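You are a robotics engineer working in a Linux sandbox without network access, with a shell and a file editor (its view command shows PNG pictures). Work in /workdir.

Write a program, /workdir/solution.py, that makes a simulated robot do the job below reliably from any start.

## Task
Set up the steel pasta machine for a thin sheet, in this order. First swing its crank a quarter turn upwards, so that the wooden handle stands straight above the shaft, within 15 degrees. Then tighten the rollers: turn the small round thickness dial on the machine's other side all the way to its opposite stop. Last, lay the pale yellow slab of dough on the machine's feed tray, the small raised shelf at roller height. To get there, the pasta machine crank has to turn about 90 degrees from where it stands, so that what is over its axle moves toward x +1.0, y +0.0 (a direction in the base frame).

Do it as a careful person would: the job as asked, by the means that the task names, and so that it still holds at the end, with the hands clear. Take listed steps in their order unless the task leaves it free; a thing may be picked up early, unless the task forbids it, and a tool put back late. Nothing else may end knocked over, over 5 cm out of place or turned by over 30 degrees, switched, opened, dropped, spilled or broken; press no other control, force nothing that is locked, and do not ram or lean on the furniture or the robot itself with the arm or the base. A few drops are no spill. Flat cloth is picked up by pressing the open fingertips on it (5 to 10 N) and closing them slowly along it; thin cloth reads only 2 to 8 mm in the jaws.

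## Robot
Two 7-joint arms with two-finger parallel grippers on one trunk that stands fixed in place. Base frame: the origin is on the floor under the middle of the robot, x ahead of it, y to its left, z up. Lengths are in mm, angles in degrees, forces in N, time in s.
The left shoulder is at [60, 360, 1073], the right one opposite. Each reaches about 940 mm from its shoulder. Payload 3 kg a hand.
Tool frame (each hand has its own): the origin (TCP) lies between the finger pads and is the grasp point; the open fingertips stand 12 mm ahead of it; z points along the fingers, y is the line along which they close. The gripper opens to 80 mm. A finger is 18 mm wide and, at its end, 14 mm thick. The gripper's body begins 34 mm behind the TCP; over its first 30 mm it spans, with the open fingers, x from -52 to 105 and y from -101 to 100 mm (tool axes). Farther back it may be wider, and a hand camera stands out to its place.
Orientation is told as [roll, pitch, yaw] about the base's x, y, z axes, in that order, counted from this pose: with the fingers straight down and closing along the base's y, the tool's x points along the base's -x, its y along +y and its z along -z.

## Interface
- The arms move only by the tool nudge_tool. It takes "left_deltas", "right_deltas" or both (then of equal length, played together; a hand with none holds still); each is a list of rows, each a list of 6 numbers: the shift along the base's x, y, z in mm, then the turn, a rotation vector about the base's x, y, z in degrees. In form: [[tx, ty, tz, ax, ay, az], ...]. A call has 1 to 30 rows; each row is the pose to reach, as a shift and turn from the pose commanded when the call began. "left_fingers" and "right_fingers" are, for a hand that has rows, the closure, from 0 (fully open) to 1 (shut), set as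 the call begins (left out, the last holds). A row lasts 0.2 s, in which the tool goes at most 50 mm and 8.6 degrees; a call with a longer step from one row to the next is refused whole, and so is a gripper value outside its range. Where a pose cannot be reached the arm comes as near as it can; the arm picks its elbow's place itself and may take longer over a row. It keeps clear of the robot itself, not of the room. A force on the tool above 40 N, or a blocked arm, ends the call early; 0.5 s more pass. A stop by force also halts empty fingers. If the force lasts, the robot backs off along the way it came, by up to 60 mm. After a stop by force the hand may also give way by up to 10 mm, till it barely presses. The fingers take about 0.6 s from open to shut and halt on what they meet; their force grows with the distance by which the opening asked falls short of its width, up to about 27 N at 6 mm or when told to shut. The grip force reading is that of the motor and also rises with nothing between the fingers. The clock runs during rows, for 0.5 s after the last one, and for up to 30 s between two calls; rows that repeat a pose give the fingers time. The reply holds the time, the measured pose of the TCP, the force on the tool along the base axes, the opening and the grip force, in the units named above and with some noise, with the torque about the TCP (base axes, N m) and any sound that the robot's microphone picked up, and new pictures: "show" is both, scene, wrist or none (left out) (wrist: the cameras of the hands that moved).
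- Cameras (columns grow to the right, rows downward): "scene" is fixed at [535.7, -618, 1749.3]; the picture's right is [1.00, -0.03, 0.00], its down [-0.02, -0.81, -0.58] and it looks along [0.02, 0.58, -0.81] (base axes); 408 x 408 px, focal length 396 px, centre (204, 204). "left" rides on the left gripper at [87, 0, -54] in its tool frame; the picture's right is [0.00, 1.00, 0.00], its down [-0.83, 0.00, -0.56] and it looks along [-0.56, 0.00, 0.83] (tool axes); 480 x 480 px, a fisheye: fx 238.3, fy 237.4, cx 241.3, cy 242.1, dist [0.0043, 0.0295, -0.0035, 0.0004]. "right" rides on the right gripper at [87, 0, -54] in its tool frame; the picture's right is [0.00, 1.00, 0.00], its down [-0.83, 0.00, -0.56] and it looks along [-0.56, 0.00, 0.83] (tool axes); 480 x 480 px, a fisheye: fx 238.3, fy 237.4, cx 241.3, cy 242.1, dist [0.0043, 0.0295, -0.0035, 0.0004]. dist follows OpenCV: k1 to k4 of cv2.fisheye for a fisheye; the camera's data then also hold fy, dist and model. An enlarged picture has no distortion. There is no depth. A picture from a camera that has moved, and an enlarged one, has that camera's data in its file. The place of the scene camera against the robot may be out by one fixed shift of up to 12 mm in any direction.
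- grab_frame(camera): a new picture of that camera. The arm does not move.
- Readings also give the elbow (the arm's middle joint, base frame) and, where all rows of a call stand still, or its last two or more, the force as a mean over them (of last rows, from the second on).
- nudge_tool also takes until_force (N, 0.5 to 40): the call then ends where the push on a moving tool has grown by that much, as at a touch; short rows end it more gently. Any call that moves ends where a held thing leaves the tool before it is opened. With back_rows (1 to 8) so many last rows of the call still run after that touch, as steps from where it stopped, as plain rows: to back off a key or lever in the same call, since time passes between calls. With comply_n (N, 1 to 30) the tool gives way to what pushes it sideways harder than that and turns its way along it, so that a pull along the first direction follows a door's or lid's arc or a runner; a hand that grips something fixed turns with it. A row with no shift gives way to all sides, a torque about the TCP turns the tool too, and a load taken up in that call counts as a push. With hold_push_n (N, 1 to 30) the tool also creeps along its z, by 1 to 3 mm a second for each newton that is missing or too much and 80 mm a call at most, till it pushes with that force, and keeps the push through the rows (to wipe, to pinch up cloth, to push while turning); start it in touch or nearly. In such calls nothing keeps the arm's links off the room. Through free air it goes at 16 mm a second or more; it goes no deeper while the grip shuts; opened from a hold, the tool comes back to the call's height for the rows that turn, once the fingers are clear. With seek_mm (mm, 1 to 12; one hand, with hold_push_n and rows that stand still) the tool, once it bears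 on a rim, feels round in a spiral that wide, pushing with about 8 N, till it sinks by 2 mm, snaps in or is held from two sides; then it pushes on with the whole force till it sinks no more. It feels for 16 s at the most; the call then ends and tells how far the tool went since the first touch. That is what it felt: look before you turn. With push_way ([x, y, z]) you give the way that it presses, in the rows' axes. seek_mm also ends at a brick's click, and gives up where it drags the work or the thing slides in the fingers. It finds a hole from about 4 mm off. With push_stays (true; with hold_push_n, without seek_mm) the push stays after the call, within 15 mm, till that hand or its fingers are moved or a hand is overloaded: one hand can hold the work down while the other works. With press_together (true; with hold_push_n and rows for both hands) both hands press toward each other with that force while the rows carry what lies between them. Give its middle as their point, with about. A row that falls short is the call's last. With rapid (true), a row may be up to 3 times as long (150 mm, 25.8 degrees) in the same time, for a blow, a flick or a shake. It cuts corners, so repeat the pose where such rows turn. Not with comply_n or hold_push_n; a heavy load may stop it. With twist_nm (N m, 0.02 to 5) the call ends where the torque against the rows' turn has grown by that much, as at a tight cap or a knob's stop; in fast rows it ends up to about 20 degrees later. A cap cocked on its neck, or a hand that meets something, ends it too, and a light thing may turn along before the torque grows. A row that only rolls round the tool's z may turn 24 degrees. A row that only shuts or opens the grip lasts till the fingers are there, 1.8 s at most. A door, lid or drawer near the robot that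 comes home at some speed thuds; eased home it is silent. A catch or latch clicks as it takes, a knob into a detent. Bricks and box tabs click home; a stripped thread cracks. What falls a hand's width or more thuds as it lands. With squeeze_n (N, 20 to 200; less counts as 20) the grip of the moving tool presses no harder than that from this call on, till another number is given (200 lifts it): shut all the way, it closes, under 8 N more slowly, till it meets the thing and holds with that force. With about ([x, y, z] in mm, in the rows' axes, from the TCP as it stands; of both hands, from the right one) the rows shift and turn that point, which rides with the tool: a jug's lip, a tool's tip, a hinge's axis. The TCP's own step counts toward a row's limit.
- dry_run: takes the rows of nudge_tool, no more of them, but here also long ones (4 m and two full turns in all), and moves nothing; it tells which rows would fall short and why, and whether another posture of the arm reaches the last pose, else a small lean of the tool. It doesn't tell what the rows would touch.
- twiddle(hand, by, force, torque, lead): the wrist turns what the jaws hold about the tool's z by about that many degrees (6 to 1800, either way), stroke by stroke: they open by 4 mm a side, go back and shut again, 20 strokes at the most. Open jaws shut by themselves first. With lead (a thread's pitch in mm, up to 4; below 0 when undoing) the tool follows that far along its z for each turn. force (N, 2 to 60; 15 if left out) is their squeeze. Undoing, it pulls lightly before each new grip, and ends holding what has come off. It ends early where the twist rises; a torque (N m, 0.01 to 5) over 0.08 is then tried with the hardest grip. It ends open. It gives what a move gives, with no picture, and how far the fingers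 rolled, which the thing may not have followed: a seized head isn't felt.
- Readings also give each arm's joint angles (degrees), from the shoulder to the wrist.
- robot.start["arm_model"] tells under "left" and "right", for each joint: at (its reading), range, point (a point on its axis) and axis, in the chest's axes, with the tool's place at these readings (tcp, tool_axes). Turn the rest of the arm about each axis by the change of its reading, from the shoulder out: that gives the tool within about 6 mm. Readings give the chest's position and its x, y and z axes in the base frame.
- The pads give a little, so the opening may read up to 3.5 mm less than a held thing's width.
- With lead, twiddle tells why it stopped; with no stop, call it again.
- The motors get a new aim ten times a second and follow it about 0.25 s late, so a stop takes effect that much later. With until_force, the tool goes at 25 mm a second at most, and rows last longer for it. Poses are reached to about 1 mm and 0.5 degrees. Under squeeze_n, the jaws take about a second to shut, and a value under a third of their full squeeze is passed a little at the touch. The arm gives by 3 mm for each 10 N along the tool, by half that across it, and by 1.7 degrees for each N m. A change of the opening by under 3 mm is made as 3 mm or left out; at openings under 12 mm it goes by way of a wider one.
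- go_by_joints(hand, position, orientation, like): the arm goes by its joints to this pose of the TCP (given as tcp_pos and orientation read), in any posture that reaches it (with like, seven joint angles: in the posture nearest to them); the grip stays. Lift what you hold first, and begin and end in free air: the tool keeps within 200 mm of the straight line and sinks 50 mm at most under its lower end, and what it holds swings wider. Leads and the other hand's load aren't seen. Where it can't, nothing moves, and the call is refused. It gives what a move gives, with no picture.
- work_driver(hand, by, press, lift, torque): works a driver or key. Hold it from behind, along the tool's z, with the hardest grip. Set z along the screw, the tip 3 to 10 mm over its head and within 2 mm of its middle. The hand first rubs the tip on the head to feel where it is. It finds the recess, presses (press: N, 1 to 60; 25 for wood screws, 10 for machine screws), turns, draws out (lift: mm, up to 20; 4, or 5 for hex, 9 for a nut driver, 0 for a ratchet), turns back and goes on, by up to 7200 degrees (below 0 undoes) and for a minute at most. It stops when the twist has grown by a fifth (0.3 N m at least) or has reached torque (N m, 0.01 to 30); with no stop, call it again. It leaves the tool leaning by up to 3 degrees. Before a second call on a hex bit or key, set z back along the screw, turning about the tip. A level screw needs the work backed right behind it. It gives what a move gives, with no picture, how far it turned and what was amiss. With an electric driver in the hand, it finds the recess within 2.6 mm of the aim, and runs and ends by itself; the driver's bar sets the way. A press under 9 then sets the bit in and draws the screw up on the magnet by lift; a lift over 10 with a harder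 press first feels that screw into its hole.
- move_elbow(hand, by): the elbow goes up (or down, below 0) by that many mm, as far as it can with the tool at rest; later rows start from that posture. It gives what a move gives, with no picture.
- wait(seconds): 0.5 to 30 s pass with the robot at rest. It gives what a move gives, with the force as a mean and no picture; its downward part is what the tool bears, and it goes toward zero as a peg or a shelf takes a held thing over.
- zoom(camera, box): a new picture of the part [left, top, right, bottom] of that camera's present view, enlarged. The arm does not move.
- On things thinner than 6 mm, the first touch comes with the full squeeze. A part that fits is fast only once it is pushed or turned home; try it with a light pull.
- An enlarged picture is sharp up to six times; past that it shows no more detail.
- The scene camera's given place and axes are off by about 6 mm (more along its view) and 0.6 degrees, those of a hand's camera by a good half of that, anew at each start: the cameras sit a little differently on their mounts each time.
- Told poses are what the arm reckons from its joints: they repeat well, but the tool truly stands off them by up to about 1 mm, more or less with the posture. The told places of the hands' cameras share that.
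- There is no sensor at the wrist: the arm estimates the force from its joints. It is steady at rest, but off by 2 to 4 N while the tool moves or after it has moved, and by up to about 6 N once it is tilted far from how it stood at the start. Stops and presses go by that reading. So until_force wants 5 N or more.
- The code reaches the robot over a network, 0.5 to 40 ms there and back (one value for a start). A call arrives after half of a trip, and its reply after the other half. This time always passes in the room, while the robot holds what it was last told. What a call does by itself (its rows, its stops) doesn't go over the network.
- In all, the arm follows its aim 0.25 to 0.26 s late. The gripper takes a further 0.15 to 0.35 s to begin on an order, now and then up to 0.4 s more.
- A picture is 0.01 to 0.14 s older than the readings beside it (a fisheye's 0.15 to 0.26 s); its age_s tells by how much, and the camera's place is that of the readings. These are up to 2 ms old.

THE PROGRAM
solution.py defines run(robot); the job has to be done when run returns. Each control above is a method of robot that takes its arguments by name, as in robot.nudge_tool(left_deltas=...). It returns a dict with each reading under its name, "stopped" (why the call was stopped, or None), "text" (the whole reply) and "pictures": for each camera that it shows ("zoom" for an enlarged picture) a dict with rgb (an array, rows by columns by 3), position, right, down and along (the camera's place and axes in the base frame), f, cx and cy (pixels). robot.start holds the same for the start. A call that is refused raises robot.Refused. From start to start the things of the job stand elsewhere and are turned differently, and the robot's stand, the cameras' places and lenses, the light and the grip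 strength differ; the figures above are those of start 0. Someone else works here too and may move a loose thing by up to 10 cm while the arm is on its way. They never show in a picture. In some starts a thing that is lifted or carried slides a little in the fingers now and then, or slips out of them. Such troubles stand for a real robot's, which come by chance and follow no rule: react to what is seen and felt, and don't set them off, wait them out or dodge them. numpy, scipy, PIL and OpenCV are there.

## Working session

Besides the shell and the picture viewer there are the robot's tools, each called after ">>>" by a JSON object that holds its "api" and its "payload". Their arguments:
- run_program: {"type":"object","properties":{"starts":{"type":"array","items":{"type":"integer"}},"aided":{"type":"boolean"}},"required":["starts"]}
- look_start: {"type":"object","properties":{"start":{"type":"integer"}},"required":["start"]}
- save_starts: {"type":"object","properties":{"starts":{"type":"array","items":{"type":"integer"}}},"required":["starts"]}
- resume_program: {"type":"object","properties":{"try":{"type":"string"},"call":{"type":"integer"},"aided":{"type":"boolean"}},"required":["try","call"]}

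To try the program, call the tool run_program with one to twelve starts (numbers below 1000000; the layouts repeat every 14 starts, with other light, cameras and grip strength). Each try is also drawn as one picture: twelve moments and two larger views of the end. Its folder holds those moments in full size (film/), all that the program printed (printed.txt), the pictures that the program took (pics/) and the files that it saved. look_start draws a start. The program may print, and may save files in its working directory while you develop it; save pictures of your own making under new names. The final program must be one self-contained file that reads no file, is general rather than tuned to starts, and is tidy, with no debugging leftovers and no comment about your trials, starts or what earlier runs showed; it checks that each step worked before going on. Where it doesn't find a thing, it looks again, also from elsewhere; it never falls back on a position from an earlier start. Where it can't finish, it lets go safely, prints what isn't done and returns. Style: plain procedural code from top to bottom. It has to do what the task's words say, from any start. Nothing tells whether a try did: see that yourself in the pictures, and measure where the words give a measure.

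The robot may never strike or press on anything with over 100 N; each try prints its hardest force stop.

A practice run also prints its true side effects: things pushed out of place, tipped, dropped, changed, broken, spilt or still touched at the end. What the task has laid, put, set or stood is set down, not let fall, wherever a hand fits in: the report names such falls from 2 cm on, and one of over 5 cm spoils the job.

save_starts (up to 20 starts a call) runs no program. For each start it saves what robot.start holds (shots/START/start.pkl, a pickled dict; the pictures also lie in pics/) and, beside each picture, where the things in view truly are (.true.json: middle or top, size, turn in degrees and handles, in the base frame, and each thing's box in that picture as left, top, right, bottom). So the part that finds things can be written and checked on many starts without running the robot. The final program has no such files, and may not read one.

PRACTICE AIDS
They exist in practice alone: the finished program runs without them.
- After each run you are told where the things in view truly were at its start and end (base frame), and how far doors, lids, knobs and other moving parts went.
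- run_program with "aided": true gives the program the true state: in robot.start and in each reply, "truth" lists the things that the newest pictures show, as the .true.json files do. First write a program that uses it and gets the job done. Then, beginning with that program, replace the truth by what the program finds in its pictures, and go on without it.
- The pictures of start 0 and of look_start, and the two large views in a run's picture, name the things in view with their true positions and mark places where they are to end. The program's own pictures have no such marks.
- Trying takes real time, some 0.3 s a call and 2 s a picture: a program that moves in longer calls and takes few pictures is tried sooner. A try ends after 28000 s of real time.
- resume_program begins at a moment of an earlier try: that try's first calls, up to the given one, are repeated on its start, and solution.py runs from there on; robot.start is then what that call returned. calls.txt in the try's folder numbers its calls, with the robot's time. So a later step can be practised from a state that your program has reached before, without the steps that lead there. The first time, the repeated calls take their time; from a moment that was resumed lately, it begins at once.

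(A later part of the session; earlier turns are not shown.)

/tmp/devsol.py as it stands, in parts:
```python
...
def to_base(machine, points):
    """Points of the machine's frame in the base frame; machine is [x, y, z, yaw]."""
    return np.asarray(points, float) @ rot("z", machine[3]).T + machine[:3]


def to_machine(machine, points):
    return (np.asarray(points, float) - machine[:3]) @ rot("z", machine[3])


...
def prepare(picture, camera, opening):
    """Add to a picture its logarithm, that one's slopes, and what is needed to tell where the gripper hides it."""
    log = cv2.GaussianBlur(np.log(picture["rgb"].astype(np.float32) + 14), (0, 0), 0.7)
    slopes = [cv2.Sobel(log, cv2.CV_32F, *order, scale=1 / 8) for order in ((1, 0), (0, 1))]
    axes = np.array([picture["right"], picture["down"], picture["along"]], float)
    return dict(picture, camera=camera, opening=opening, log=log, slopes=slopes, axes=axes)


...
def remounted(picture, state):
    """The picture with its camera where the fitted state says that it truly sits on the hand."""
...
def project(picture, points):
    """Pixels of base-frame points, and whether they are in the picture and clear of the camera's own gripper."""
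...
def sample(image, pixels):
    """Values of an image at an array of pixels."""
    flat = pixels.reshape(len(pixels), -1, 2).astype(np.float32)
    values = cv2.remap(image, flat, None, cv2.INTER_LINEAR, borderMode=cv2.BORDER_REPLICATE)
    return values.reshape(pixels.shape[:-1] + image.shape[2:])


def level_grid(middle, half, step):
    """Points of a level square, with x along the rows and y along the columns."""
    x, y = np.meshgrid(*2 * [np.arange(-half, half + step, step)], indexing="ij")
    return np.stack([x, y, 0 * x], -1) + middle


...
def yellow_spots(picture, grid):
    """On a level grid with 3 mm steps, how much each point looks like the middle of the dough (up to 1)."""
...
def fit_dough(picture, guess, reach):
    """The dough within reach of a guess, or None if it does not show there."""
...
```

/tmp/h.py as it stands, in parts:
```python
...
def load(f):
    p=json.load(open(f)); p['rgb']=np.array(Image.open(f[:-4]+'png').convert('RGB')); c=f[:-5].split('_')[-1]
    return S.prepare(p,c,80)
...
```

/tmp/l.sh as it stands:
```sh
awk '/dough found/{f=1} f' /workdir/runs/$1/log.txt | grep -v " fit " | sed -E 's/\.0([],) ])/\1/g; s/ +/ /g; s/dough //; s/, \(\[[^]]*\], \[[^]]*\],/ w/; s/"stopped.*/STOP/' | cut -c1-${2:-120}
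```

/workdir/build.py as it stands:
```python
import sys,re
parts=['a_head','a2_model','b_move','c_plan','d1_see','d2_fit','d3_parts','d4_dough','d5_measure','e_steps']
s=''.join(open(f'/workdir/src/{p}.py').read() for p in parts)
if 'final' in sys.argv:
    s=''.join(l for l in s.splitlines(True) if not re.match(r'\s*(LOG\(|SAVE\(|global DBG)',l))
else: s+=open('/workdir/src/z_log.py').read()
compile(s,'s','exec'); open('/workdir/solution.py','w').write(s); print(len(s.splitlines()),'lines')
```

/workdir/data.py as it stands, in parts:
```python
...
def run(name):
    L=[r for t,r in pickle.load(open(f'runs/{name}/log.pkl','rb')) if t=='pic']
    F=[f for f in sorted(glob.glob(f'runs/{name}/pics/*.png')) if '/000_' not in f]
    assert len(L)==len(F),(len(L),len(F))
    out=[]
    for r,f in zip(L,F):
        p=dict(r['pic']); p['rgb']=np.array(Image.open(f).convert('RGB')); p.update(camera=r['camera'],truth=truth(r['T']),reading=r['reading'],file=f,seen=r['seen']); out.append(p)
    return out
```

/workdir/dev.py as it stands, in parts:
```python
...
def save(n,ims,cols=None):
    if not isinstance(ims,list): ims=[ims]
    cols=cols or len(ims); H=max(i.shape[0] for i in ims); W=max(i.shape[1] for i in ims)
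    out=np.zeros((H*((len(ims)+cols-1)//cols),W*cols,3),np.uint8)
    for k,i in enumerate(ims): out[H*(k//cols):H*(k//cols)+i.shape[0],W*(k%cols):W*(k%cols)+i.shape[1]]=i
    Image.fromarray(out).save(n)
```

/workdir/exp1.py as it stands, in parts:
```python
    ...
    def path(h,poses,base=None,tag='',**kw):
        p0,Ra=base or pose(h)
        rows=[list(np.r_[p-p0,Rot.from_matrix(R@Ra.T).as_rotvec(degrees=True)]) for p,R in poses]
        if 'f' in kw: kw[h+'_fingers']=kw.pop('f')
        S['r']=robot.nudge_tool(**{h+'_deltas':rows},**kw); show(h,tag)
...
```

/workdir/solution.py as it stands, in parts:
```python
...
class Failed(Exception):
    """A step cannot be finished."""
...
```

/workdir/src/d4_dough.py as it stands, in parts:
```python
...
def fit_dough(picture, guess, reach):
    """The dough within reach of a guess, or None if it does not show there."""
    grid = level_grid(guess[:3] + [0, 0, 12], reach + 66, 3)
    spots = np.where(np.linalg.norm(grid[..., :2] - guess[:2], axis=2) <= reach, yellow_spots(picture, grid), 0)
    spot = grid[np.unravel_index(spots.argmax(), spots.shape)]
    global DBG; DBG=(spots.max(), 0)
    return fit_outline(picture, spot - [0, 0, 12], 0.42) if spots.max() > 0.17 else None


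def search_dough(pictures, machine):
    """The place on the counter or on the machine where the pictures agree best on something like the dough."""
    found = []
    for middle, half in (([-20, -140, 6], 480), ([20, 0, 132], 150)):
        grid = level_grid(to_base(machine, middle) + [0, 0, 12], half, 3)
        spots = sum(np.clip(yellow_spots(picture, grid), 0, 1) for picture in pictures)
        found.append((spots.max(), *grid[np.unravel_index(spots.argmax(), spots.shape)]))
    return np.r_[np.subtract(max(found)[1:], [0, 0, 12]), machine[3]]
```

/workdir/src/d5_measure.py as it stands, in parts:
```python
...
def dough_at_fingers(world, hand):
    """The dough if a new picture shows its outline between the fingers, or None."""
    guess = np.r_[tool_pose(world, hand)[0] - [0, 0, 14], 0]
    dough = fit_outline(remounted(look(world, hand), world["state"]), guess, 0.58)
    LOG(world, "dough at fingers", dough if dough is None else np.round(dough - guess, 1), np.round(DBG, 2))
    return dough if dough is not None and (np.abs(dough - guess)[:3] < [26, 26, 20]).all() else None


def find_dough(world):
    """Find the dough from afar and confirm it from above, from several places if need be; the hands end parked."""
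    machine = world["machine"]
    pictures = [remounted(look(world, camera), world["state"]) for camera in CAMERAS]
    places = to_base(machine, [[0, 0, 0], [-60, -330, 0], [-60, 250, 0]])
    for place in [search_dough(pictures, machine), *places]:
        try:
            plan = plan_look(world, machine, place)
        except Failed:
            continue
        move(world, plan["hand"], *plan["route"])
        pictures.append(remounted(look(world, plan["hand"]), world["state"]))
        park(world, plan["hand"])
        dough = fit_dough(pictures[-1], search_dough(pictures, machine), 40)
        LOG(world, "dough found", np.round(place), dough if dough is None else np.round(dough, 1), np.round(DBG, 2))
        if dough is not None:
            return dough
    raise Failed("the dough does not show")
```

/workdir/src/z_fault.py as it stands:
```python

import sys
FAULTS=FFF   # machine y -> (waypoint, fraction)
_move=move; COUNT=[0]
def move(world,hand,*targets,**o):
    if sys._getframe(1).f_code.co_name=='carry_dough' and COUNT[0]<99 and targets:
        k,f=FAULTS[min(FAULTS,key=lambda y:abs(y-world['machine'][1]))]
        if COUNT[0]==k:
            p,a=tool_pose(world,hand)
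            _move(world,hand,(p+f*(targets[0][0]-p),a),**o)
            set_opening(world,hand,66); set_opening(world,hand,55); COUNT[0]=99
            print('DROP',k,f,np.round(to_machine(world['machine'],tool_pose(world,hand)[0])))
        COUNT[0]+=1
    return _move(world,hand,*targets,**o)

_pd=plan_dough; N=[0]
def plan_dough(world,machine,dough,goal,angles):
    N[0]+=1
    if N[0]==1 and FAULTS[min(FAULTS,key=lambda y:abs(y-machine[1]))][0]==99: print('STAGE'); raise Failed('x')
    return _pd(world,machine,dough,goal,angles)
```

```bash
cd /workdir && for d in runs/039_*; do echo == $d; bash /tmp/l.sh $(basename $d) 110 | grep -E "found|plan|touch|push|laid|None" | sed -E 's/\[[0-9.]+ [0-9. ]+\] #/#/'; done
```

```text
== runs/039_start72
187.7 found [ 676. -158. 884. 1.] [ 677.7 -156.6 883.5 186.4] # ([680, -159, 899], 180, 0)
187.7 plan left -18 6 0 -89 -112 6 # 
204.5 touch 3.4 # ('' w 79.6, 0, 'stopped in row 16 (left hand): the force on the tool passed its limit at 40 
210.3 gripped [52.9, 52.9, 52.9, 52.9] # (([680, -159, 899], 180, 0) w 52.9, 1.6, None))
222 at fingers None # ([636, 88, 888], 179, 0)
227.7 at fingers None # ([636, 88, 888], 179, 0)
247.5 found [616. 88. 884. 1.] [635.4 87.5 883.4 180.1] # ([636, 88, 888], 179, 0)
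247.5 plan left -10 0 0 -89 -112 4 # 
263.7 touch 5.6 # ('' w 80, 0, STOP
270 gripped [53.4, 53.4, 53.4, 53.4] # (([636, 88, 888], 179, 0) w 53.4, 1.3, None))
286.8 gripped laid # (([799, 219, 1042], 90, 1) w 53.6, 2.2, None))
== runs/039_start73
173.7 found [ 623. -239. 886. -0.] [ 631.3 -241. 885.9 179.7] # ([630, -240, 899], 180, 0)
173.7 plan left 35 -180 0 -120 -112 21 # 
196.6 touch 0.4 # ('' w 79.9, 0.1, STOP
202.9 gripped [53.4, 53.4, 53.4, 53.4] # (([630, -240, 899], 180, 0) w 53.4, 2.3, None))
212.1 at fingers None # ([604, -130, 888], 180, 0)
215.9 at fingers None # ([604, -130, 888], 180, 0)
237.3 found [ 590. -122. 886. -0.] [ 602.7 -130.8 886. 182.2] # ([604, -130, 888], 180, 0)
237.3 plan left 0 2 0 -90 -112 2 # 
253.8 touch 11.3 # ('' w 79.9, 0.3, STOP
253.8 pushed 1 # ([604, -130, 888], 180, 0)
270.4 touch 0.2 # ('' w 79.9, 0.1, STOP
275.7 gripped [52, 52, 52, 52] # (([603, -92, 888], 179, 0) w 52, 3.7, None))
293.8 gripped laid # (([747, 144, 1052], 86, 0) w 52, 3.7, None))
== runs/039_start75
233.7 found [ 348. -622. 885. -44.] [ 343.8 -626.5 885.7 136.8] # ([342, -625, 899], 135, 0)
233.7 plan right 0 -43 0 46 -112 2 # 
251.8 touch -1.1 # ('' w 80.1, 0, STOP
258.2 gripped [53.7, 53.7, 53.7, 53.7] # (([284, -619, 899], 134, 0) w 53.7, 2.6, None))
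270.3 at fingers None # ([480, -422, 888], 134, 0)
276.3 at fingers None # ([480, -422, 888], 134, 0)
296.8 found [ 699. -844. 885. -44.] [ 671. -842.2 885.9 42.9] # ([480, -422, 888], 134, 0)
316.8 found [459. -22. 885. -44.] None # ([480, -422, 888], 134, 0)
322.9 found [ 655. -404. 879.] [ 481.4 -419.7 885.3 138.7] # ([480, -422, 888], 134, 0)
322.9 plan right -10 -41 0 46 -112 4 # 
338.1 touch 7.1 # ('' w 79.6, 0, STOP
338.1 pushed -1 # ([480, -422, 888], 134, 0)
354.4 touch 0.9 # ('' w 79.6, 0.1, STOP
360 gripped [52.8, 52.8, 53, 52.8] # (([450, -458, 888], 128, 0) w 52.8, 1.8, None))
376.9 gripped laid # (([689, -439, 1051], -145, 0) w 52.8, 2.2, None))
== runs/039_start76
231.1 found [ 728. -352. 884. 1.] [ 732.5 -349.7 883.7 185.5] # ([730, -350, 899], 180, 0)
231.1 plan right 0 5 0 1 -112 0 # 
247.7 touch 2.8 # ('' w 79.8, 0, STOP
254.2 gripped [53.6, 53.6, 53.6, 53.6] # (([730, -350, 899], 180, 0) w 53.6, 1.7, None))
265.5 gripped laid # (([687, -199, 918], 173, 0) w 53.6, 2.4, None))
283.8 found [ 674. -202. 884. 1.] [ 687.6 -199.5 881.4 176. ] # ([688, -199, 888], 173, 0)
283.8 plan left 35 -184 0 -209 -135 45 # 
308.6 touch -0.9 # ('' w 80.2, 0.1, STOP
315.5 gripped [53.6, 53.6, 53.6, 53.6] # (([688, -199, 888], 173, 0) w 53.6, 1.9, None))
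332.4 gripped laid # (([844, 31, 1049], 147, 0) w 52.8, 2, None))
== runs/039_start77
217.7 found [657. 230. 885. 45.] [661.7 233.2 885. 231.9] # ([659, 232, 899], -135, 0)
217.7 plan left 0 52 0 45 -112 0 # 
232.3 touch 0.4 # ('' w 79.6, 0.1, STOP
237.9 gripped [52.8, 52.8, 52.8, 52.8] # (([659, 232, 899], -135, 0) w 52.8, 2.3, None))
249.2 gripped laid # (([525, 310, 919], -142, 1) w 52.8, 2.7, None))
265.3 found [522. 308. 885. 45.] [527. 308.3 883.9 220.6] # ([526, 310, 888], -142, 0)
265.3 plan left 0 41 0 -45 -112 2 # 
285.4 touch -1 # ('' w 79.8, 0.1, STOP
291.6 gripped [53.3, 53.3, 53.3, 53.3] # (([526, 310, 888], -142, 0) w 53.3, 1.8, None))
306 at fingers None # ([365, 409, 896], -156, 0)
322.9 found [369. 413. 885. 45.] [365. 407.4 890. 203.1] # ([365, 409, 896], -156, 0)
322.9 plan left 0 32 9 -45 -135 28 # 
344.1 touch -0.6 # ('' w 79.6, 0.5, STOP
349.7 gripped [52.8, 52.8, 52.8, 52.8] # (([365, 409, 896], -156, 0) w 52.8, 2.2, None))
365.1 gripped laid # (([470, 582, 1051], 126, 0) w 52.5, 1.9, None))
```

```bash
cd /workdir && grep "dough found" runs/039_start75/log.txt | cut -c1-150; cat runs/0[123]*/log.txt | grep "dough found" | grep -v None | sed -E 's/.*\] \[([0-9. ]+)\] #.*/\1/' | awk '{print $1,$2}' | sort -n | head -12 | tr '\n' ';'; echo;  cat runs/0[123]*/log.txt | grep "dough found" | grep -v None | sed -E 's/.*\] \[([0-9. ]+)\] #.*/\1/' | awk '{print $2,$1}' | sort -n | head -12 | tr '\n' ';'; python3 - <<'E'
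import sys; sys.path.insert(0,'/workdir')
from data import *
R=run('039_start75'); sel=[p for p in R if 280<p['reading']['t']<324]
print([(p['camera'],p['reading']['t']) for p in sel])
sel=sel[:4]+sel[-2:]
m=Image.new('RGB',(1440,960))
for i,p in enumerate(sel): m.paste(Image.fromarray(p['rgb']).resize((480,480)),(480*(i%3),480*(i//3)))
m.save('/workdir/v/t.png')
E
```

```text
233.7 dough found [ 348. -622.  885.  -44.] [ 343.8 -626.5  885.7  136.8] [0.64 0.66] # ([342.0, -625.0, 899.0], 135.0, 0)
296.8 dough found [ 699. -844.  885.  -44.] [ 671.  -842.2  885.9   42.9] [0.52 0.42] # ([480.0, -422.0, 888.0], 134.0, 0)
316.8 dough found [459. -22. 885. -44.] None [0. 0.] # ([480.0, -422.0, 888.0], 134.0, 0)
322.9 dough found [ 655. -404.  879.] [ 481.4 -419.7  885.3  138.7] [0.41 0.7 ] # ([480.0, -422.0, 888.0], 134.0, 0)
0.24 0.47;0.34 0.48;0.35 0.48;0.41 0.7;0.43 0.48;0.45 0.6;0.47 0.66;0.49 0.67;0.5 0.68;0.5 0.68;0.51 0.67;0.51 0.67;
0.42 0.52;0.47 0.24;0.48 0.34;0.48 0.35;0.48 0.43;0.54 0.52;0.55 0.54;0.56 0.54;0.56 0.54;0.56 0.54;0.56 0.54;0.56 0.55;[('scene', 287.9), ('left', 287.9), ('right', 287.9), ('right', 292.9), ('scene', 296.8), ('left', 296.8), ('right', 296.8), ('left', 314.1), ('right', 320.4)]
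```

View /workdir/v/t.png

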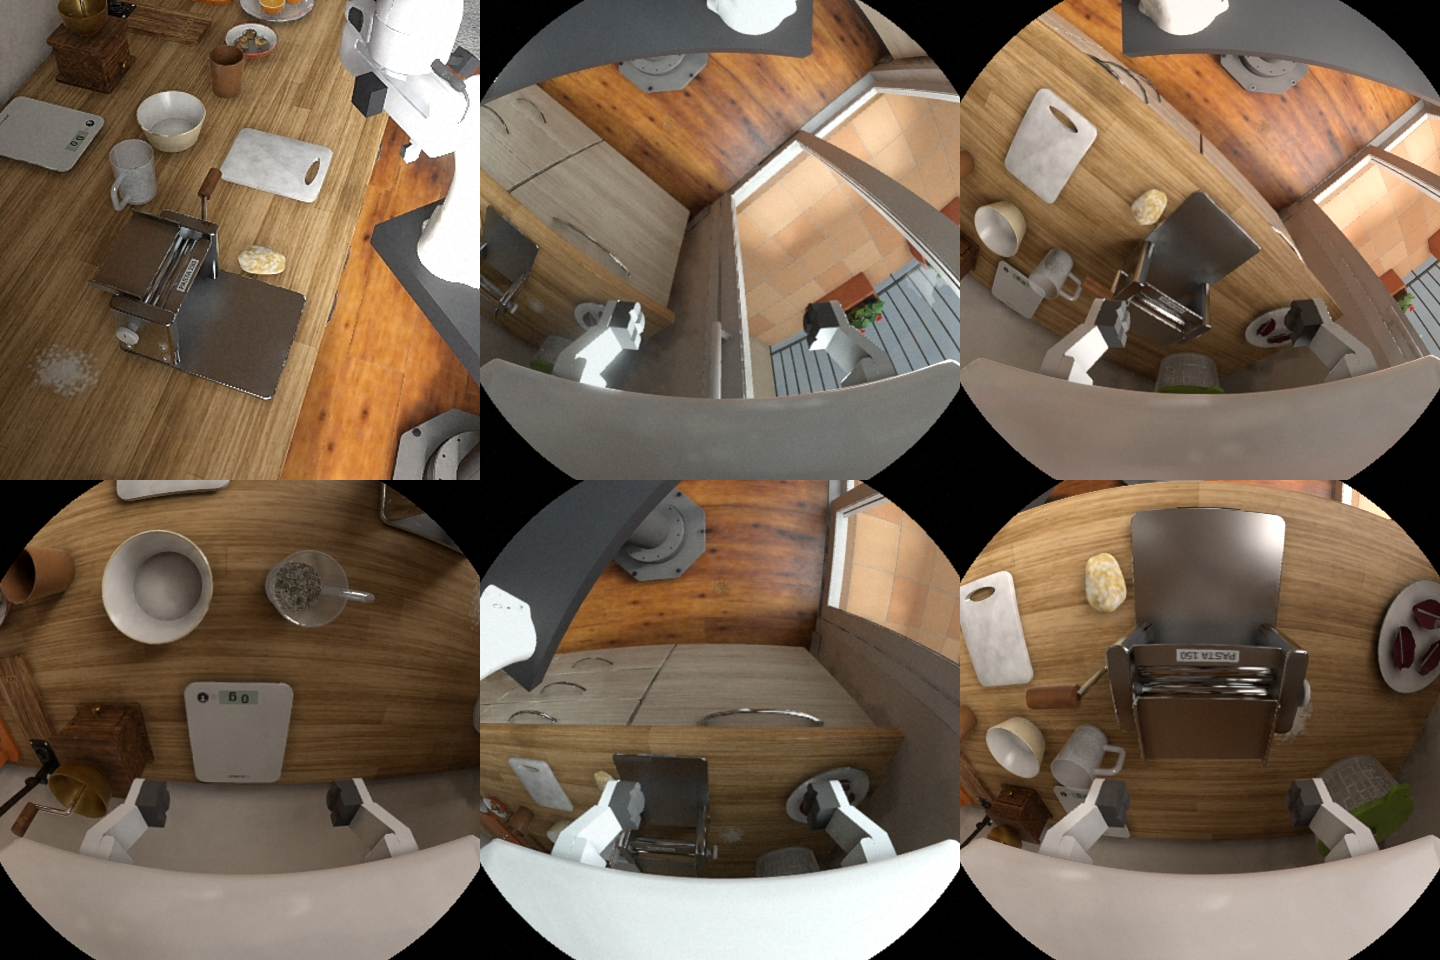

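```bash
cd /workdir && python3 build.py && cp solution.py /tmp/devsol.py && cat > /tmp/g.py <<'E'
import sys,os; sys.path.insert(0,'/workdir'); sys.path.insert(0,'/tmp')
os.environ['OMP_NUM_THREADS']='1'
from data import *
import devsol as S, multiprocessing as mp, cv2
from scipy import ndimage
cv2.setNumThreads(1)
def cands(pictures,machine,n):
    found=[]
    for middle,half in (([-20,-140,6],480),([20,0,132],150)):
        grid=S.level_grid(S.to_base(machine,middle)+[0,0,12],half,3)
        spots=sum(np.clip(S.yellow_spots(p,grid),0,1) for p in pictures)
        pk=(spots==ndimage.maximum_filter(spots,31))&(spots>0.1)
        found+=list(zip(spots[pk],*grid[pk].T))
    return sorted(found,reverse=True)[:n]
def job(name):
    try: R=run(name)
    except Exception as e: return []
    states=[r['state'] for t,r in pickle.load(open(f'runs/{name}/log.pkl','rb')) if t=='pic']
    out=[]
    for k,p in enumerate(R[:-3]):
        if p['camera']!='scene' or p['reading']['t']<100 or R[k+3]['camera']=='scene' or states[k] is None: continue
        V=[S.remounted(S.prepare(q,q['camera'],80),states[k]) for q in R[k:k+4]]; m=states[k][:4]; d=R[k+3]['truth']['dough']
        if d is None: continue
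        far=cands(V[:3],m,6); rank=[i for i,c in enumerate(far) if np.linalg.norm(c[1:3]-d[:2])<45]
        rows=[]
        for c in cands(V,m,5):
            g=np.r_[np.subtract(c[1:],[0,0,12]),0]; S.DBG=(0,0); f=S.fit_dough(V[3],g,40); sp,ol=S.DBG
            tex=0
            if f is not None:
                px,_=S.project(V[3],S.level_grid(f[:3]+[0,0,15],18,1.5)); L=S.sample(V[3]['log'],px); tex=np.std(L[...,1]-L[...,2])
            rows.append((c[0],sp,ol,tex,np.linalg.norm((g if f is None else f)[:2]-d[:2]),*S.to_machine(m,g[:3])))
        out.append((name,p['reading']['t'],rank[:1],np.array(rows),far[0][0],[far[i][0] for i in rank[:1]]))
    return out
names=[os.path.basename(d) for d in sorted(glob.glob('runs/0[123]*')) if d>='runs/015' and os.path.exists(d+'/log.pkl')]
with mp.Pool(2) as P: O=sum(P.map(job,names,1),[])
pickle.dump(O,open('/tmp/G.pkl','wb'))
print(len(O),'far ranks',np.unique([o[2][0] if o[2] else 9 for o in O],return_counts=True))
A=[(o[0],o[1],*r) for o in O for r in o[3]]
T=[a for a in A if a[6]<20]; F=[a for a in A if a[6]>45]
pr=lambda L:[print(a[0],a[1],np.round(a[2:6],2),np.round(a[6:])) for a in L]
print('true low outline'); pr(sorted(T,key=lambda a:a[4])[:7]); print('true low tex'); pr(sorted(T,key=lambda a:a[5])[:5]); print('false high'); pr(sorted(F,key=lambda a:-a[4])[:10])
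E
time timeout 575 python3 /tmp/g.py
```

```text
1072 lines
92 far ranks (array([0, 1, 9]), array([86,  5,  1]))
true low outline
039_start75 287.9 [0.8 0.  0.  0. ] [   7. -117. -131.    6.]
028_start3 177.3 [2.11 0.52 0.54 0.06] [   5.  -70. -386.    6.]
029_start46 174.4 [2.01 0.68 0.58 0.07] [   3.  -73. -383.    6.]
034_start56 187.7 [2.4  0.64 0.58 0.06] [   4.  -71. -387.    6.]
035_start46 179.8 [1.98 0.7  0.59 0.07] [   3.  -76. -380.    6.]
029_start44 170.6 [1.85 0.6  0.59 0.06] [   5.  -82. -377.    6.]
038_start46 184.4 [2.01 0.7  0.59 0.07] [   3.  -73. -383.    6.]
true low tex
039_start75 287.9 [0.8 0.  0.  0. ] [   7. -117. -131.    6.]
029_start44 271.5 [2.39 0.66 0.81 0.05] [   1. -121.   -1.    6.]
029_start44 332.5 [2.38 0.64 0.79 0.05] [   3. -121.   -1.    6.]
028_start3 177.3 [2.11 0.52 0.54 0.06] [   5.  -70. -386.    6.]
029_start44 170.6 [1.85 0.6  0.59 0.06] [   5.  -82. -377.    6.]
false high
039_start73 168.7 [0.66 0.66 0.65 0.07] [522.  53. 121.   6.]
028_start3 177.3 [0.38 0.38 0.62 0.03] [518.  57. 108.   6.]
029_start46 174.4 [0.47 0.46 0.61 0.08] [514.  60.  99.   6.]
034_start74 173.5 [0.49 0.49 0.6  0.13] [541.  52. 119.   6.]
015_start10 174.3 [0.34 0.34 0.6  0.08] [523.  58. 109.   6.]
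029_start47 218.7 [0.25 0.25 0.59 0.06] [527.  66. 111.   6.]
019_start17 173.5 [0.28 0.28 0.59 0.05] [513.  50. 101.   6.]
031_start56 174.8 [0.42 0.43 0.59 0.1 ] [355. -31. -75. 132.]
019_start23 186.8 [0.38 0.33 0.58 0.08] [540.  81. 140.   6.]
039_start73 168.7 [0.36 0.36 0.57 0.09] [337. -36. -78. 132.]
real	0m30.255s
user	0m52.992s
sys	0m3.150s
```

```bash
cd /workdir && cat runs/01[59]*/log.txt runs/0[23]*/log.txt | grep -E "^[0-9.]+ dough \[" | sed -E 's/.*\] \[([0-9. ]+)\] #.*/\1/' | awk '{print $2}' | sort -n | head -8 | tr '\n' ' '; echo; grep -H "dough found" runs/0*/log.txt | grep -E " 0.4[78]\]| 0.5[4-6]\]" | cut -c6-140; python3 - <<'E'
p='src/d4_dough.py'; s=open(p).read()
s=s.replace('spot - [0, 0, 12], 0.42)','spot - [0, 0, 12], 0.5)')
s=s.replace('''def search_dough(pictures, machine):
    """The place on the counter or on the machine where the pictures agree best on something like the dough."""''','''def search_dough(pictures, machine, doubted):
    """The place on the counter or on the machine where the pictures agree best on something like the dough.

    Doubted places, where a closer look did not show it, count less.
    """''')
s=s.replace('''for picture in pictures)
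        found''','''for picture in pictures)
        spots -= 0.6 * sum(np.linalg.norm(grid - place[:3], axis=2) < 60 for place in doubted)
        found''')
open(p,'w').write(s)
p='src/d5_measure.py'; s=open(p).read()
s=s.replace('''    places = to_base(machine, [[0, 0, 0], [-60, -330, 0], [-60, 250, 0]])
    for place in [search_dough(pictures, machine), *places]:''','''    places = to_base(machine, [[-60, -100, 0], [-60, -330, 0], [0, 0, 0], [-60, 250, 0]])
    doubted = []
    for place in [search_dough(pictures, machine, doubted), *places]:''')
s=s.replace('''        dough = fit_dough(pictures[-1], search_dough(pictures, machine), 40)
''','''        guess = search_dough(pictures, machine, doubted)
        dough = fit_dough(pictures[-1], guess, 40)
''').replace('''            return dough
    raise Failed("the dough does not show")''','''            return dough
        doubted.append(guess)
    raise Failed("the dough does not show")''')
open(p,'w').write(s)
E
python3 build.py && sed 's/FFF/{30:(1,0.75),547:(2,0.2),221:(1,0.9),-400:(2,0.34)}/' src/z_fault.py >> solution.py
```

```text
0.45 0.51 0.52 0.55 0.56 0.57 0.57 0.59 
013_start3/log.txt:182.3 dough found [ 626. -248.  886.    0.] [ 632.7 -243.7  884.7  185.7] [0.43 0.48] # ([630.0, -240.0, 899.0], 180
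013_start3/log.txt:217.7 dough found [ 572. -248.  886.    0.] [ 580.6 -241.7  885.5    2.4] [0.35 0.48] # ([579.0, -238.0, 899.0], -18
013_start3/log.txt:248.1 dough found [ 572. -245.  886.    0.] [ 581.5 -241.1  886.   184.5] [0.34 0.48] # ([579.0, -238.0, 899.0], -18
013_start3/log.txt:301.0 dough found [536. -95. 886.   0.] [543.3 -98.3 885.5 177.5] [0.24 0.47] # ([543.0, -94.0, 888.0], 173.0, 0)
013_start6/log.txt:210.7 dough found [ 728. -352.  884.   -1.] [ 730.5 -351.5  884.8  188.4] [0.54 0.56] # ([730.0, -350.0, 899.0], 180
013_start6/log.txt:218.5 dough found [ 728. -352.  884.   -1.] [ 730.7 -351.7  884.2    9.5] [0.54 0.56] # ([730.0, -350.0, 899.0], 180
013_start6/log.txt:227.4 dough found [ 728. -352.  884.   -1.] [ 730.9 -351.3  884.9  187. ] [0.54 0.55] # ([730.0, -350.0, 899.0], 180
013_start6/log.txt:235.2 dough found [ 728. -352.  884.   -1.] [ 731.3 -351.9  884.7  182.3] [0.55 0.56] # ([730.0, -350.0, 899.0], 180
013_start6/log.txt:265.3 dough found [ 728. -352.  884.   -1.] [ 731.9 -351.   883.4  187.3] [0.55 0.56] # ([730.0, -350.0, 899.0], 180
013_start6/log.txt:273.1 dough found [ 728. -352.  884.   -1.] [ 730.5 -351.7  885.9    7.6] [0.54 0.56] # ([730.0, -350.0, 899.0], 180
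013_start6/log.txt:281.7 dough found [ 728. -352.  884.   -1.] [ 731.6 -351.4  884.7  187.4] [0.54 0.56] # ([730.0, -350.0, 899.0], 180
028_start3/log.txt:182.3 dough found [ 626. -249.  886.    0.] [ 633.6 -243.6  885.5  186.9] [0.52 0.54] # ([630.0, -240.0, 899.0], 180
1079 lines
```

>>> {"api": "run_program", "payload": {"starts": [75,77,76,79], "aided": true}}

```text
start 75: the program ran to its end; ended at 357 s after 204 calls; force stops 0; side effects: none; picture: runs/040_start75/film.png
truly, at the start (base frame, mm): pasta machine crank middle [603.0, -410.0, 980.0], turned to 90.0 degrees (shut 0.0, open 360.0); pasta machine thickness dial middle [676.0, -401.0, 980.0], turned to 180.0 degrees (shut 0.0, open 180.0); slab of pasta dough middle [342.0, -625.0, 899.0], turned 135.0 degrees; pasta machine feed tray top [690.0, -436.0, 1012.0], turned -135.0 degrees; plastic board middle [342.0, -625.0, 885.0], turned 135.0 degrees; pasta machine middle [616.0, -362.0, 952.0], turned -135.0 degrees
truly, at the end (base frame, mm): pasta machine crank middle [616.0, -423.0, 1000.0], turned to 179.7 degrees (shut 0.0, open 360.0); pasta machine thickness dial middle [676.0, -402.0, 980.0], turned to -0.0 degrees (shut 0.0, open 180.0); slab of pasta dough middle [690.0, -439.0, 1020.0], turned -136.0 degrees; pasta machine feed tray top [689.0, -435.0, 1012.0], turned -135.0 degrees; balcony door middle [649.0, 521.0, 1107.0], slid to 0.0 (shut 0.0, open 425.0); pasta machine middle [616.0, -361.0, 952.0], turned -135.0 degrees
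truly, parts that move: pasta machine crank turns from 0 (shut) to 360 (open) degrees: 90 at the start, 90 to 179.7 on the way, 179.7 at the end; pasta machine thickness dial turns from 0 (shut) to 180 (open) degrees: 180 at the start, -0 to 180 on the way, -0 at the end; balcony door slides from 0 (shut) to 425 (open) mm: 0 at the start, 0 to 0 on the way, 0 at the end; bench tool unit top drawer slides from 0 (shut) to 560 (open) mm: 0 at the start, 0 to 0 on the way, 0 at the end; kitchen scale tare button slides from 0 (shut) to 2 (open) mm: -0 at the start, -0 to -0 on the way, -0 at the end; salad spinner lid turns from 0 (shut) to 100 (open) degrees: -0 at the start, -0 to -0 on the way, -0 at the end; salad spinner basket turns from 0 (shut) to 360 (open) degrees: 0 at the start, 0 to 0 on the way, 0 at the end; bench tool unit middle drawer slides from 0 (shut) to 560 (open) mm: 0 at the start, 0 to 0 on the way, 0 at the end
DROP 2 0.34 [-112. -124.   58.]
Could not lay the dough on the tray this time: the dough is not in the fingers

start 77: the program ran to its end; ended at 343 s after 198 calls; force stops 0; side effects: none; picture: runs/040_start77/film.png
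truly, at the start (base frame, mm): pasta machine crank middle [444.0, 493.0, 980.0], turned to 90.0 degrees (shut 0.0, open 360.0); pasta machine thickness dial middle [435.0, 566.0, 980.0], turned to 180.0 degrees (shut 0.0, open 180.0); slab of pasta dough middle [659.0, 232.0, 899.0], turned -135.0 degrees; pasta machine feed tray top [470.0, 580.0, 1012.0], turned -45.0 degrees; pasta machine middle [396.0, 506.0, 952.0], turned -45.0 degrees; plastic board middle [659.0, 232.0, 885.0], turned -135.0 degrees
truly, at the end (base frame, mm): pasta machine crank middle [459.0, 508.0, 1000.0], turned to 181.1 degrees (shut 0.0, open 360.0); pasta machine thickness dial middle [437.0, 567.0, 980.0], turned to -0.0 degrees (shut 0.0, open 180.0); slab of pasta dough middle [473.0, 581.0, 1020.0], turned -52.0 degrees; pasta machine feed tray top [470.0, 581.0, 1012.0], turned -45.0 degrees; pasta machine middle [397.0, 506.0, 952.0], turned -45.0 degrees
truly, parts that move: pasta machine crank turns from 0 (shut) to 360 (open) degrees: 90 at the start, 90 to 181.1 on the way, 181.1 at the end; pasta machine thickness dial turns from 0 (shut) to 180 (open) degrees: 180 at the start, -0 to 180 on the way, -0 at the end; bench tool unit top drawer slides from 0 (shut) to 560 (open) mm: 0 at the start, 0 to 0 on the way, 0 at the end; salad spinner lid turns from 0 (shut) to 100 (open) degrees: -0 at the start, -0 to -0 on the way, -0 at the end; salad spinner basket turns from 0 (shut) to 360 (open) degrees: 0 at the start, 0 to 0 on the way, 0 at the end; bench tool unit middle drawer slides from 0 (shut) to 560 (open) mm: 0 at the start, 0 to 0 on the way, 0 at the end
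DROP 2 0.2 [-112. -152.   60.]
Could not lay the dough on the tray this time: the dough is not in the fingers

start 76: the program ran to its end; ended at 513 s after 266 calls; force stops 0; side effects: none; picture: runs/040_start76/film.png
truly, at the start (base frame, mm): pasta machine crank middle [762.0, -14.0, 980.0], turned to 90.0 degrees (shut 0.0, open 360.0); pasta machine thickness dial middle [807.0, 44.0, 980.0], turned to 180.0 degrees (shut 0.0, open 180.0); slab of pasta dough middle [730.0, -350.0, 899.0], turned 180.0 degrees; pasta machine feed tray top [842.0, 30.0, 1012.0], turned -90.0 degrees; baking chest corks drawer middle [717.0, 497.0, 1318.0], slid to 0.0 (shut 0.0, open 115.0); baking chest stock drawer middle [717.0, 497.0, 1408.0], slid to 0.0 (shut 0.0, open 115.0); baking chest crown caps drawer middle [839.0, 497.0, 1318.0], slid to 0.0 (shut 0.0, open 115.0); plastic board middle [730.0, -350.0, 885.0], turned 180.0 degrees; baking chest mushroom drawer middle [839.0, 497.0, 1408.0], slid to -0.0 (shut 0.0, open 115.0); pasta machine middle [738.0, 30.0, 952.0], turned -90.0 degrees; radicchio leaf middle [730.0, 370.0, 892.0], turned -90.0 degrees
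truly, at the end (base frame, mm): pasta machine crank middle [782.0, -13.0, 1000.0], turned to 177.7 degrees (shut 0.0, open 360.0); pasta machine thickness dial middle [809.0, 45.0, 980.0], turned to -0.0 degrees (shut 0.0, open 180.0); slab of pasta dough middle [844.0, 32.0, 1020.0], turned -155.0 degrees; pasta machine feed tray top [842.0, 31.0, 1012.0], turned -90.0 degrees; balcony door middle [191.0, 627.0, 1107.0], slid to 0.0 (shut 0.0, open 425.0); baking chest corks drawer middle [717.0, 497.0, 1318.0], slid to 0.0 (shut 0.0, open 115.0); baking chest stock drawer middle [717.0, 497.0, 1408.0], slid to 0.0 (shut 0.0, open 115.0)
truly, parts that move: pasta machine crank turns from 0 (shut) to 360 (open) degrees: 90 at the start, 90 to 177.7 on the way, 177.7 at the end; pasta machine thickness dial turns from 0 (shut) to 180 (open) degrees: 180 at the start, -0 to 180 on the way, -0 at the end; baking chest corks drawer slides from 0 (shut) to 115 (open) mm: 0 at the start, 0 to 0 on the way, 0 at the end; baking chest stock drawer slides from 0 (shut) to 115 (open) mm: 0 at the start, 0 to 0 on the way, 0 at the end; baking chest crown caps drawer slides from 0 (shut) to 115 (open) mm: 0 at the start, 0 to 0 on the way, 0 at the end; baking chest mushroom drawer slides from 0 (shut) to 115 (open) mm: -0 at the start, -0 to -0 on the way, -0 at the end; balcony door slides from 0 (shut) to 425 (open) mm: 0 at the start, 0 to 0 on the way, 0 at the end; salad spinner crank turns from 0 (shut) to 360 (open) degrees: 0 at the start, 0 to 0 on the way, 0 at the end
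Could not lay the dough on the tray this time: the dough has been moved and needs another grip
Could not lay the dough on the tray this time: the dough is not where it was seen
DROP 1 0.75 [-115. -230.   63.]
Could not lay the dough on the tray this time: the dough is not in the fingers
Could not lay the dough on the tray this time: the dough is not where it was seen
Could not lay the dough on the tray this time: the dough is not where it was seen

start 79: the program ran to its end; ended at 342 s after 184 calls; force stops 0; side effects: none; picture: runs/040_start79/film.png
truly, at the start (base frame, mm): pasta machine crank middle [759.0, 186.0, 980.0], turned to 90.0 degrees (shut 0.0, open 360.0); pasta machine thickness dial middle [804.0, 245.0, 980.0], turned to 180.0 degrees (shut 0.0, open 180.0); slab of pasta dough middle [727.0, -150.0, 899.0], turned 180.0 degrees; pasta machine feed tray top [839.0, 230.0, 1012.0], turned -90.0 degrees; plastic board middle [727.0, -150.0, 885.0], turned -180.0 degrees; pasta machine middle [735.0, 230.0, 952.0], turned -90.0 degrees; radicchio leaf middle [705.0, 577.0, 892.0], turned 30.0 degrees; radicchio leaf middle [630.0, 620.0, 892.0], turned -90.0 degrees; salad plate middle [680.0, 620.0, 889.0], turned 180.0 degrees
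truly, at the end (base frame, mm): pasta machine crank middle [777.0, 187.0, 1000.0], turned to 175.0 degrees (shut 0.0, open 360.0); pasta machine thickness dial middle [805.0, 246.0, 980.0], turned to -0.0 degrees (shut 0.0, open 180.0); slab of pasta dough middle [837.0, 230.0, 1020.0], turned 115.0 degrees; pasta machine feed tray top [838.0, 232.0, 1012.0], turned -89.0 degrees
truly, parts that move: pasta machine crank turns from 0 (shut) to 360 (open) degrees: 90 at the start, 90 to 175.1 on the way, 175 at the end; pasta machine thickness dial turns from 0 (shut) to 180 (open) degrees: 180 at the start, -0 to 180 on the way, -0 at the end; bench tool unit top drawer slides from 0 (shut) to 560 (open) mm: 0 at the start, 0 to 0 on the way, 0 at the end; salad spinner crank turns from 0 (shut) to 360 (open) degrees: 0 at the start, 0 to 0 on the way, 0 at the end; salad spinner lid turns from 0 (shut) to 100 (open) degrees: -0 at the start, -0 to -0 on the way, -0 at the end; salad spinner basket turns from 0 (shut) to 360 (open) degrees: 0 at the start, 0 to 0 on the way, 0 at the end; kitchen scale tare button slides from 0 (shut) to 2 (open) mm: -0 at the start, -0 to -0 on the way, -0 at the end
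DROP 1 0.9 [-107. -209.   63.]
Could not lay the dough on the tray this time: the dough is not in the fingers
```

```bash
cd /workdir && for d in runs/040_*; do echo == $d; bash /tmp/l.sh $(basename $d) 120 | grep -E "found|plan|touch|push|laid|None"; done
```

```text
== runs/040_start75
232 found [ 348. -628. 886. -45.] [ 343.6 -627. 886.5 134.8] [0.63 0.66] # ([342, -625, 899], 135, 0)
232 plan right 0 -45 0 45 -112 2 # 
248.8 touch -0.8 # ('' w 80.1, 0, STOP
255.4 gripped [53.5, 53.5, 53.5, 53.5] # (([342, -625, 899], 135, 0) w 53.5, 2.2, None))
267.4 at fingers None [0.73 0.38] # ([487, -414, 890], 135, 5)
272.9 at fingers None [0.73 0.4 ] # ([487, -414, 890], 135, 5)
292.5 found [ 696. -844. 886. -45.] None [0.52 0.42] # ([487, -414, 890], 135, 5)
298.2 found [ 543. -433. 880.] [ 486.6 -411.4 886. 135.6] [0.52 0.74] # ([487, -414, 890], 135, 5)
298.2 plan right -10 -44 0 45 -112 4 # 
313.9 touch 3.7 # ('' w 80.1, 0, STOP
320.4 gripped [50.6, 52.8, 52.8, 52.8] # (([487, -414, 890], 135, 5) w 52.8, 2.7, None))
337.7 gripped laid # (([691, -439, 1044], -136, 1) w 53.9, 1.8, None))
== runs/040_start76
232.8 found [ 729. -351. 884. 0.] [ 733. -349.5 882.1 185.4] [0.71 0.68] # ([730, -350, 899], 180, 0)
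232.8 plan right 35 176 -9 210 -112 55 # 
271.6 found [ 672. -336. 884. 0.] [ 677.4 -336. 883.9 179.5] [0.69 0.69] # ([675, -336, 899], 179, 0)
271.6 plan right 35 179 0 210 -112 37 # 
286.3 None [0.25 0.47] # ([675, -336, 899], 179, 0)
305.5 found [ 672. -336. 884. 0.] [ 678.4 -336.6 883.6 177.7] [0.68 0.67] # ([675, -336, 899], 179, 0)
305.5 plan right 35 178 0 195 -112 42 # 
330.4 touch -2.5 # ('' w 80.2, 0.2, STOP
336.9 gripped [53.6, 53.6, 53.6, 53.6] # (([675, -336, 899], 179, 0) w 53.6, 2, None))
346.3 at fingers None [0.5 0.58] # ([683, -199, 888], 179, 0)
349.2 at fingers None [0.5 0.47] # ([683, -199, 888], 179, 0)
371.3 found [ 666. -201. 884. 0.] [ 684.2 -198.4 880.1 185.7] [0.53 0.66] # ([683, -199, 888], 179, 0)
371.3 plan right 35 186 0 210 -112 36 # 
385.2 None [0.15 0. ] # ([683, -199, 888], 179, 0)
405.8 found [ 666. -198. 884. 0.] [ 683.9 -197.7 879.5 185.1] [0.51 0.64] # ([683, -199, 888], 179, 0)
405.8 plan right 35 185 0 210 -112 37 # 
419.4 None [0.16 0. ] # ([683, -199, 888], 179, 0)
439.2 found [ 657. -195. 884. 0.] [ 683.5 -199.2 880.4 183.2] [0.5 0.64] # ([683, -199, 888], 179, 0)
439.2 plan right 35 183 0 210 -112 37 # 
464.3 touch -0.2 # ('' w 80.2, 0, STOP
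470.7 gripped [53.6, 53.6, 53.6, 53.6] # (([683, -199, 888], 179, 0) w 53.6, 1.8, None))
486.5 gripped laid # (([844, 32, 1048], -155, 0) w 54, 2.7, None))
== runs/040_start77
219.2 found [656. 228. 885. 46.] [662.9 233.6 884.8 226.4] [0.65 0.62] # ([659, 232, 899], -135, 0)
219.2 plan left 0 46 0 136 -112 2 # 
239.2 touch 2.8 # ('' w 80.1, 0.1, STOP
245.1 gripped [53.3, 53.3, 53.3, 53.3] # (([659, 232, 899], -135, 0) w 53.3, 2.1, None))
256.7 at fingers None [0.71 0.37] # ([466, 359, 888], -135, 0)
262.2 at fingers None [0.71 0.43] # ([466, 359, 888], -135, 0)
278.6 found [464. 357. 885. 46.] [468.4 357.9 885.1 231.5] [0.56 0.68] # ([466, 359, 888], -135, 0)
278.6 plan left -10 51 0 136 -112 4 # 
299 touch 0.6 # ('' w 80.1, 0, STOP
304.9 gripped [53, 53, 53, 53] # (([466, 359, 888], -135, 0) w 53, 2.5, None))
321.3 gripped laid # (([473, 582, 1049], -52, 0) w 53, 1.1, None))
== runs/040_start79
215.4 found [ 723. -151. 885. 0.] [ 733. -151.1 885. 182. ] [0.68 0.64] # ([727, -150, 899], 180, 0)
215.4 plan left 35 -178 0 -120 -112 21 # 
237.3 touch -1.8 # ('' w 79.9, 0.1, STOP
243.7 gripped [53.5, 53.5, 53.5, 53.5] # (([727, -150, 899], 180, 0) w 53.5, 1.8, None))
252.4 at fingers None [0.66 0.55] # ([685, 19, 888], 180, 0)
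256 at fingers None [0.66 0.43] # ([685, 19, 888], 180, 0)
279.5 found [678. 11. 885. 0.] [684. 18. 885.5 184.1] [0.36 0.62] # ([685, 19, 888], 180, 0)
279.5 plan left -18 4 0 -60 -112 13 # 
296.6 touch -0.6 # ('' w 79.9, 0.2, STOP
302.8 gripped [53.5, 53.5, 53.5, 53.5] # (([685, 19, 888], 180, 0) w 53.5, 1.7, None))
319.6 gripped laid # (([838, 231, 1051], 116, 0) w 53.5, 2, None))
```

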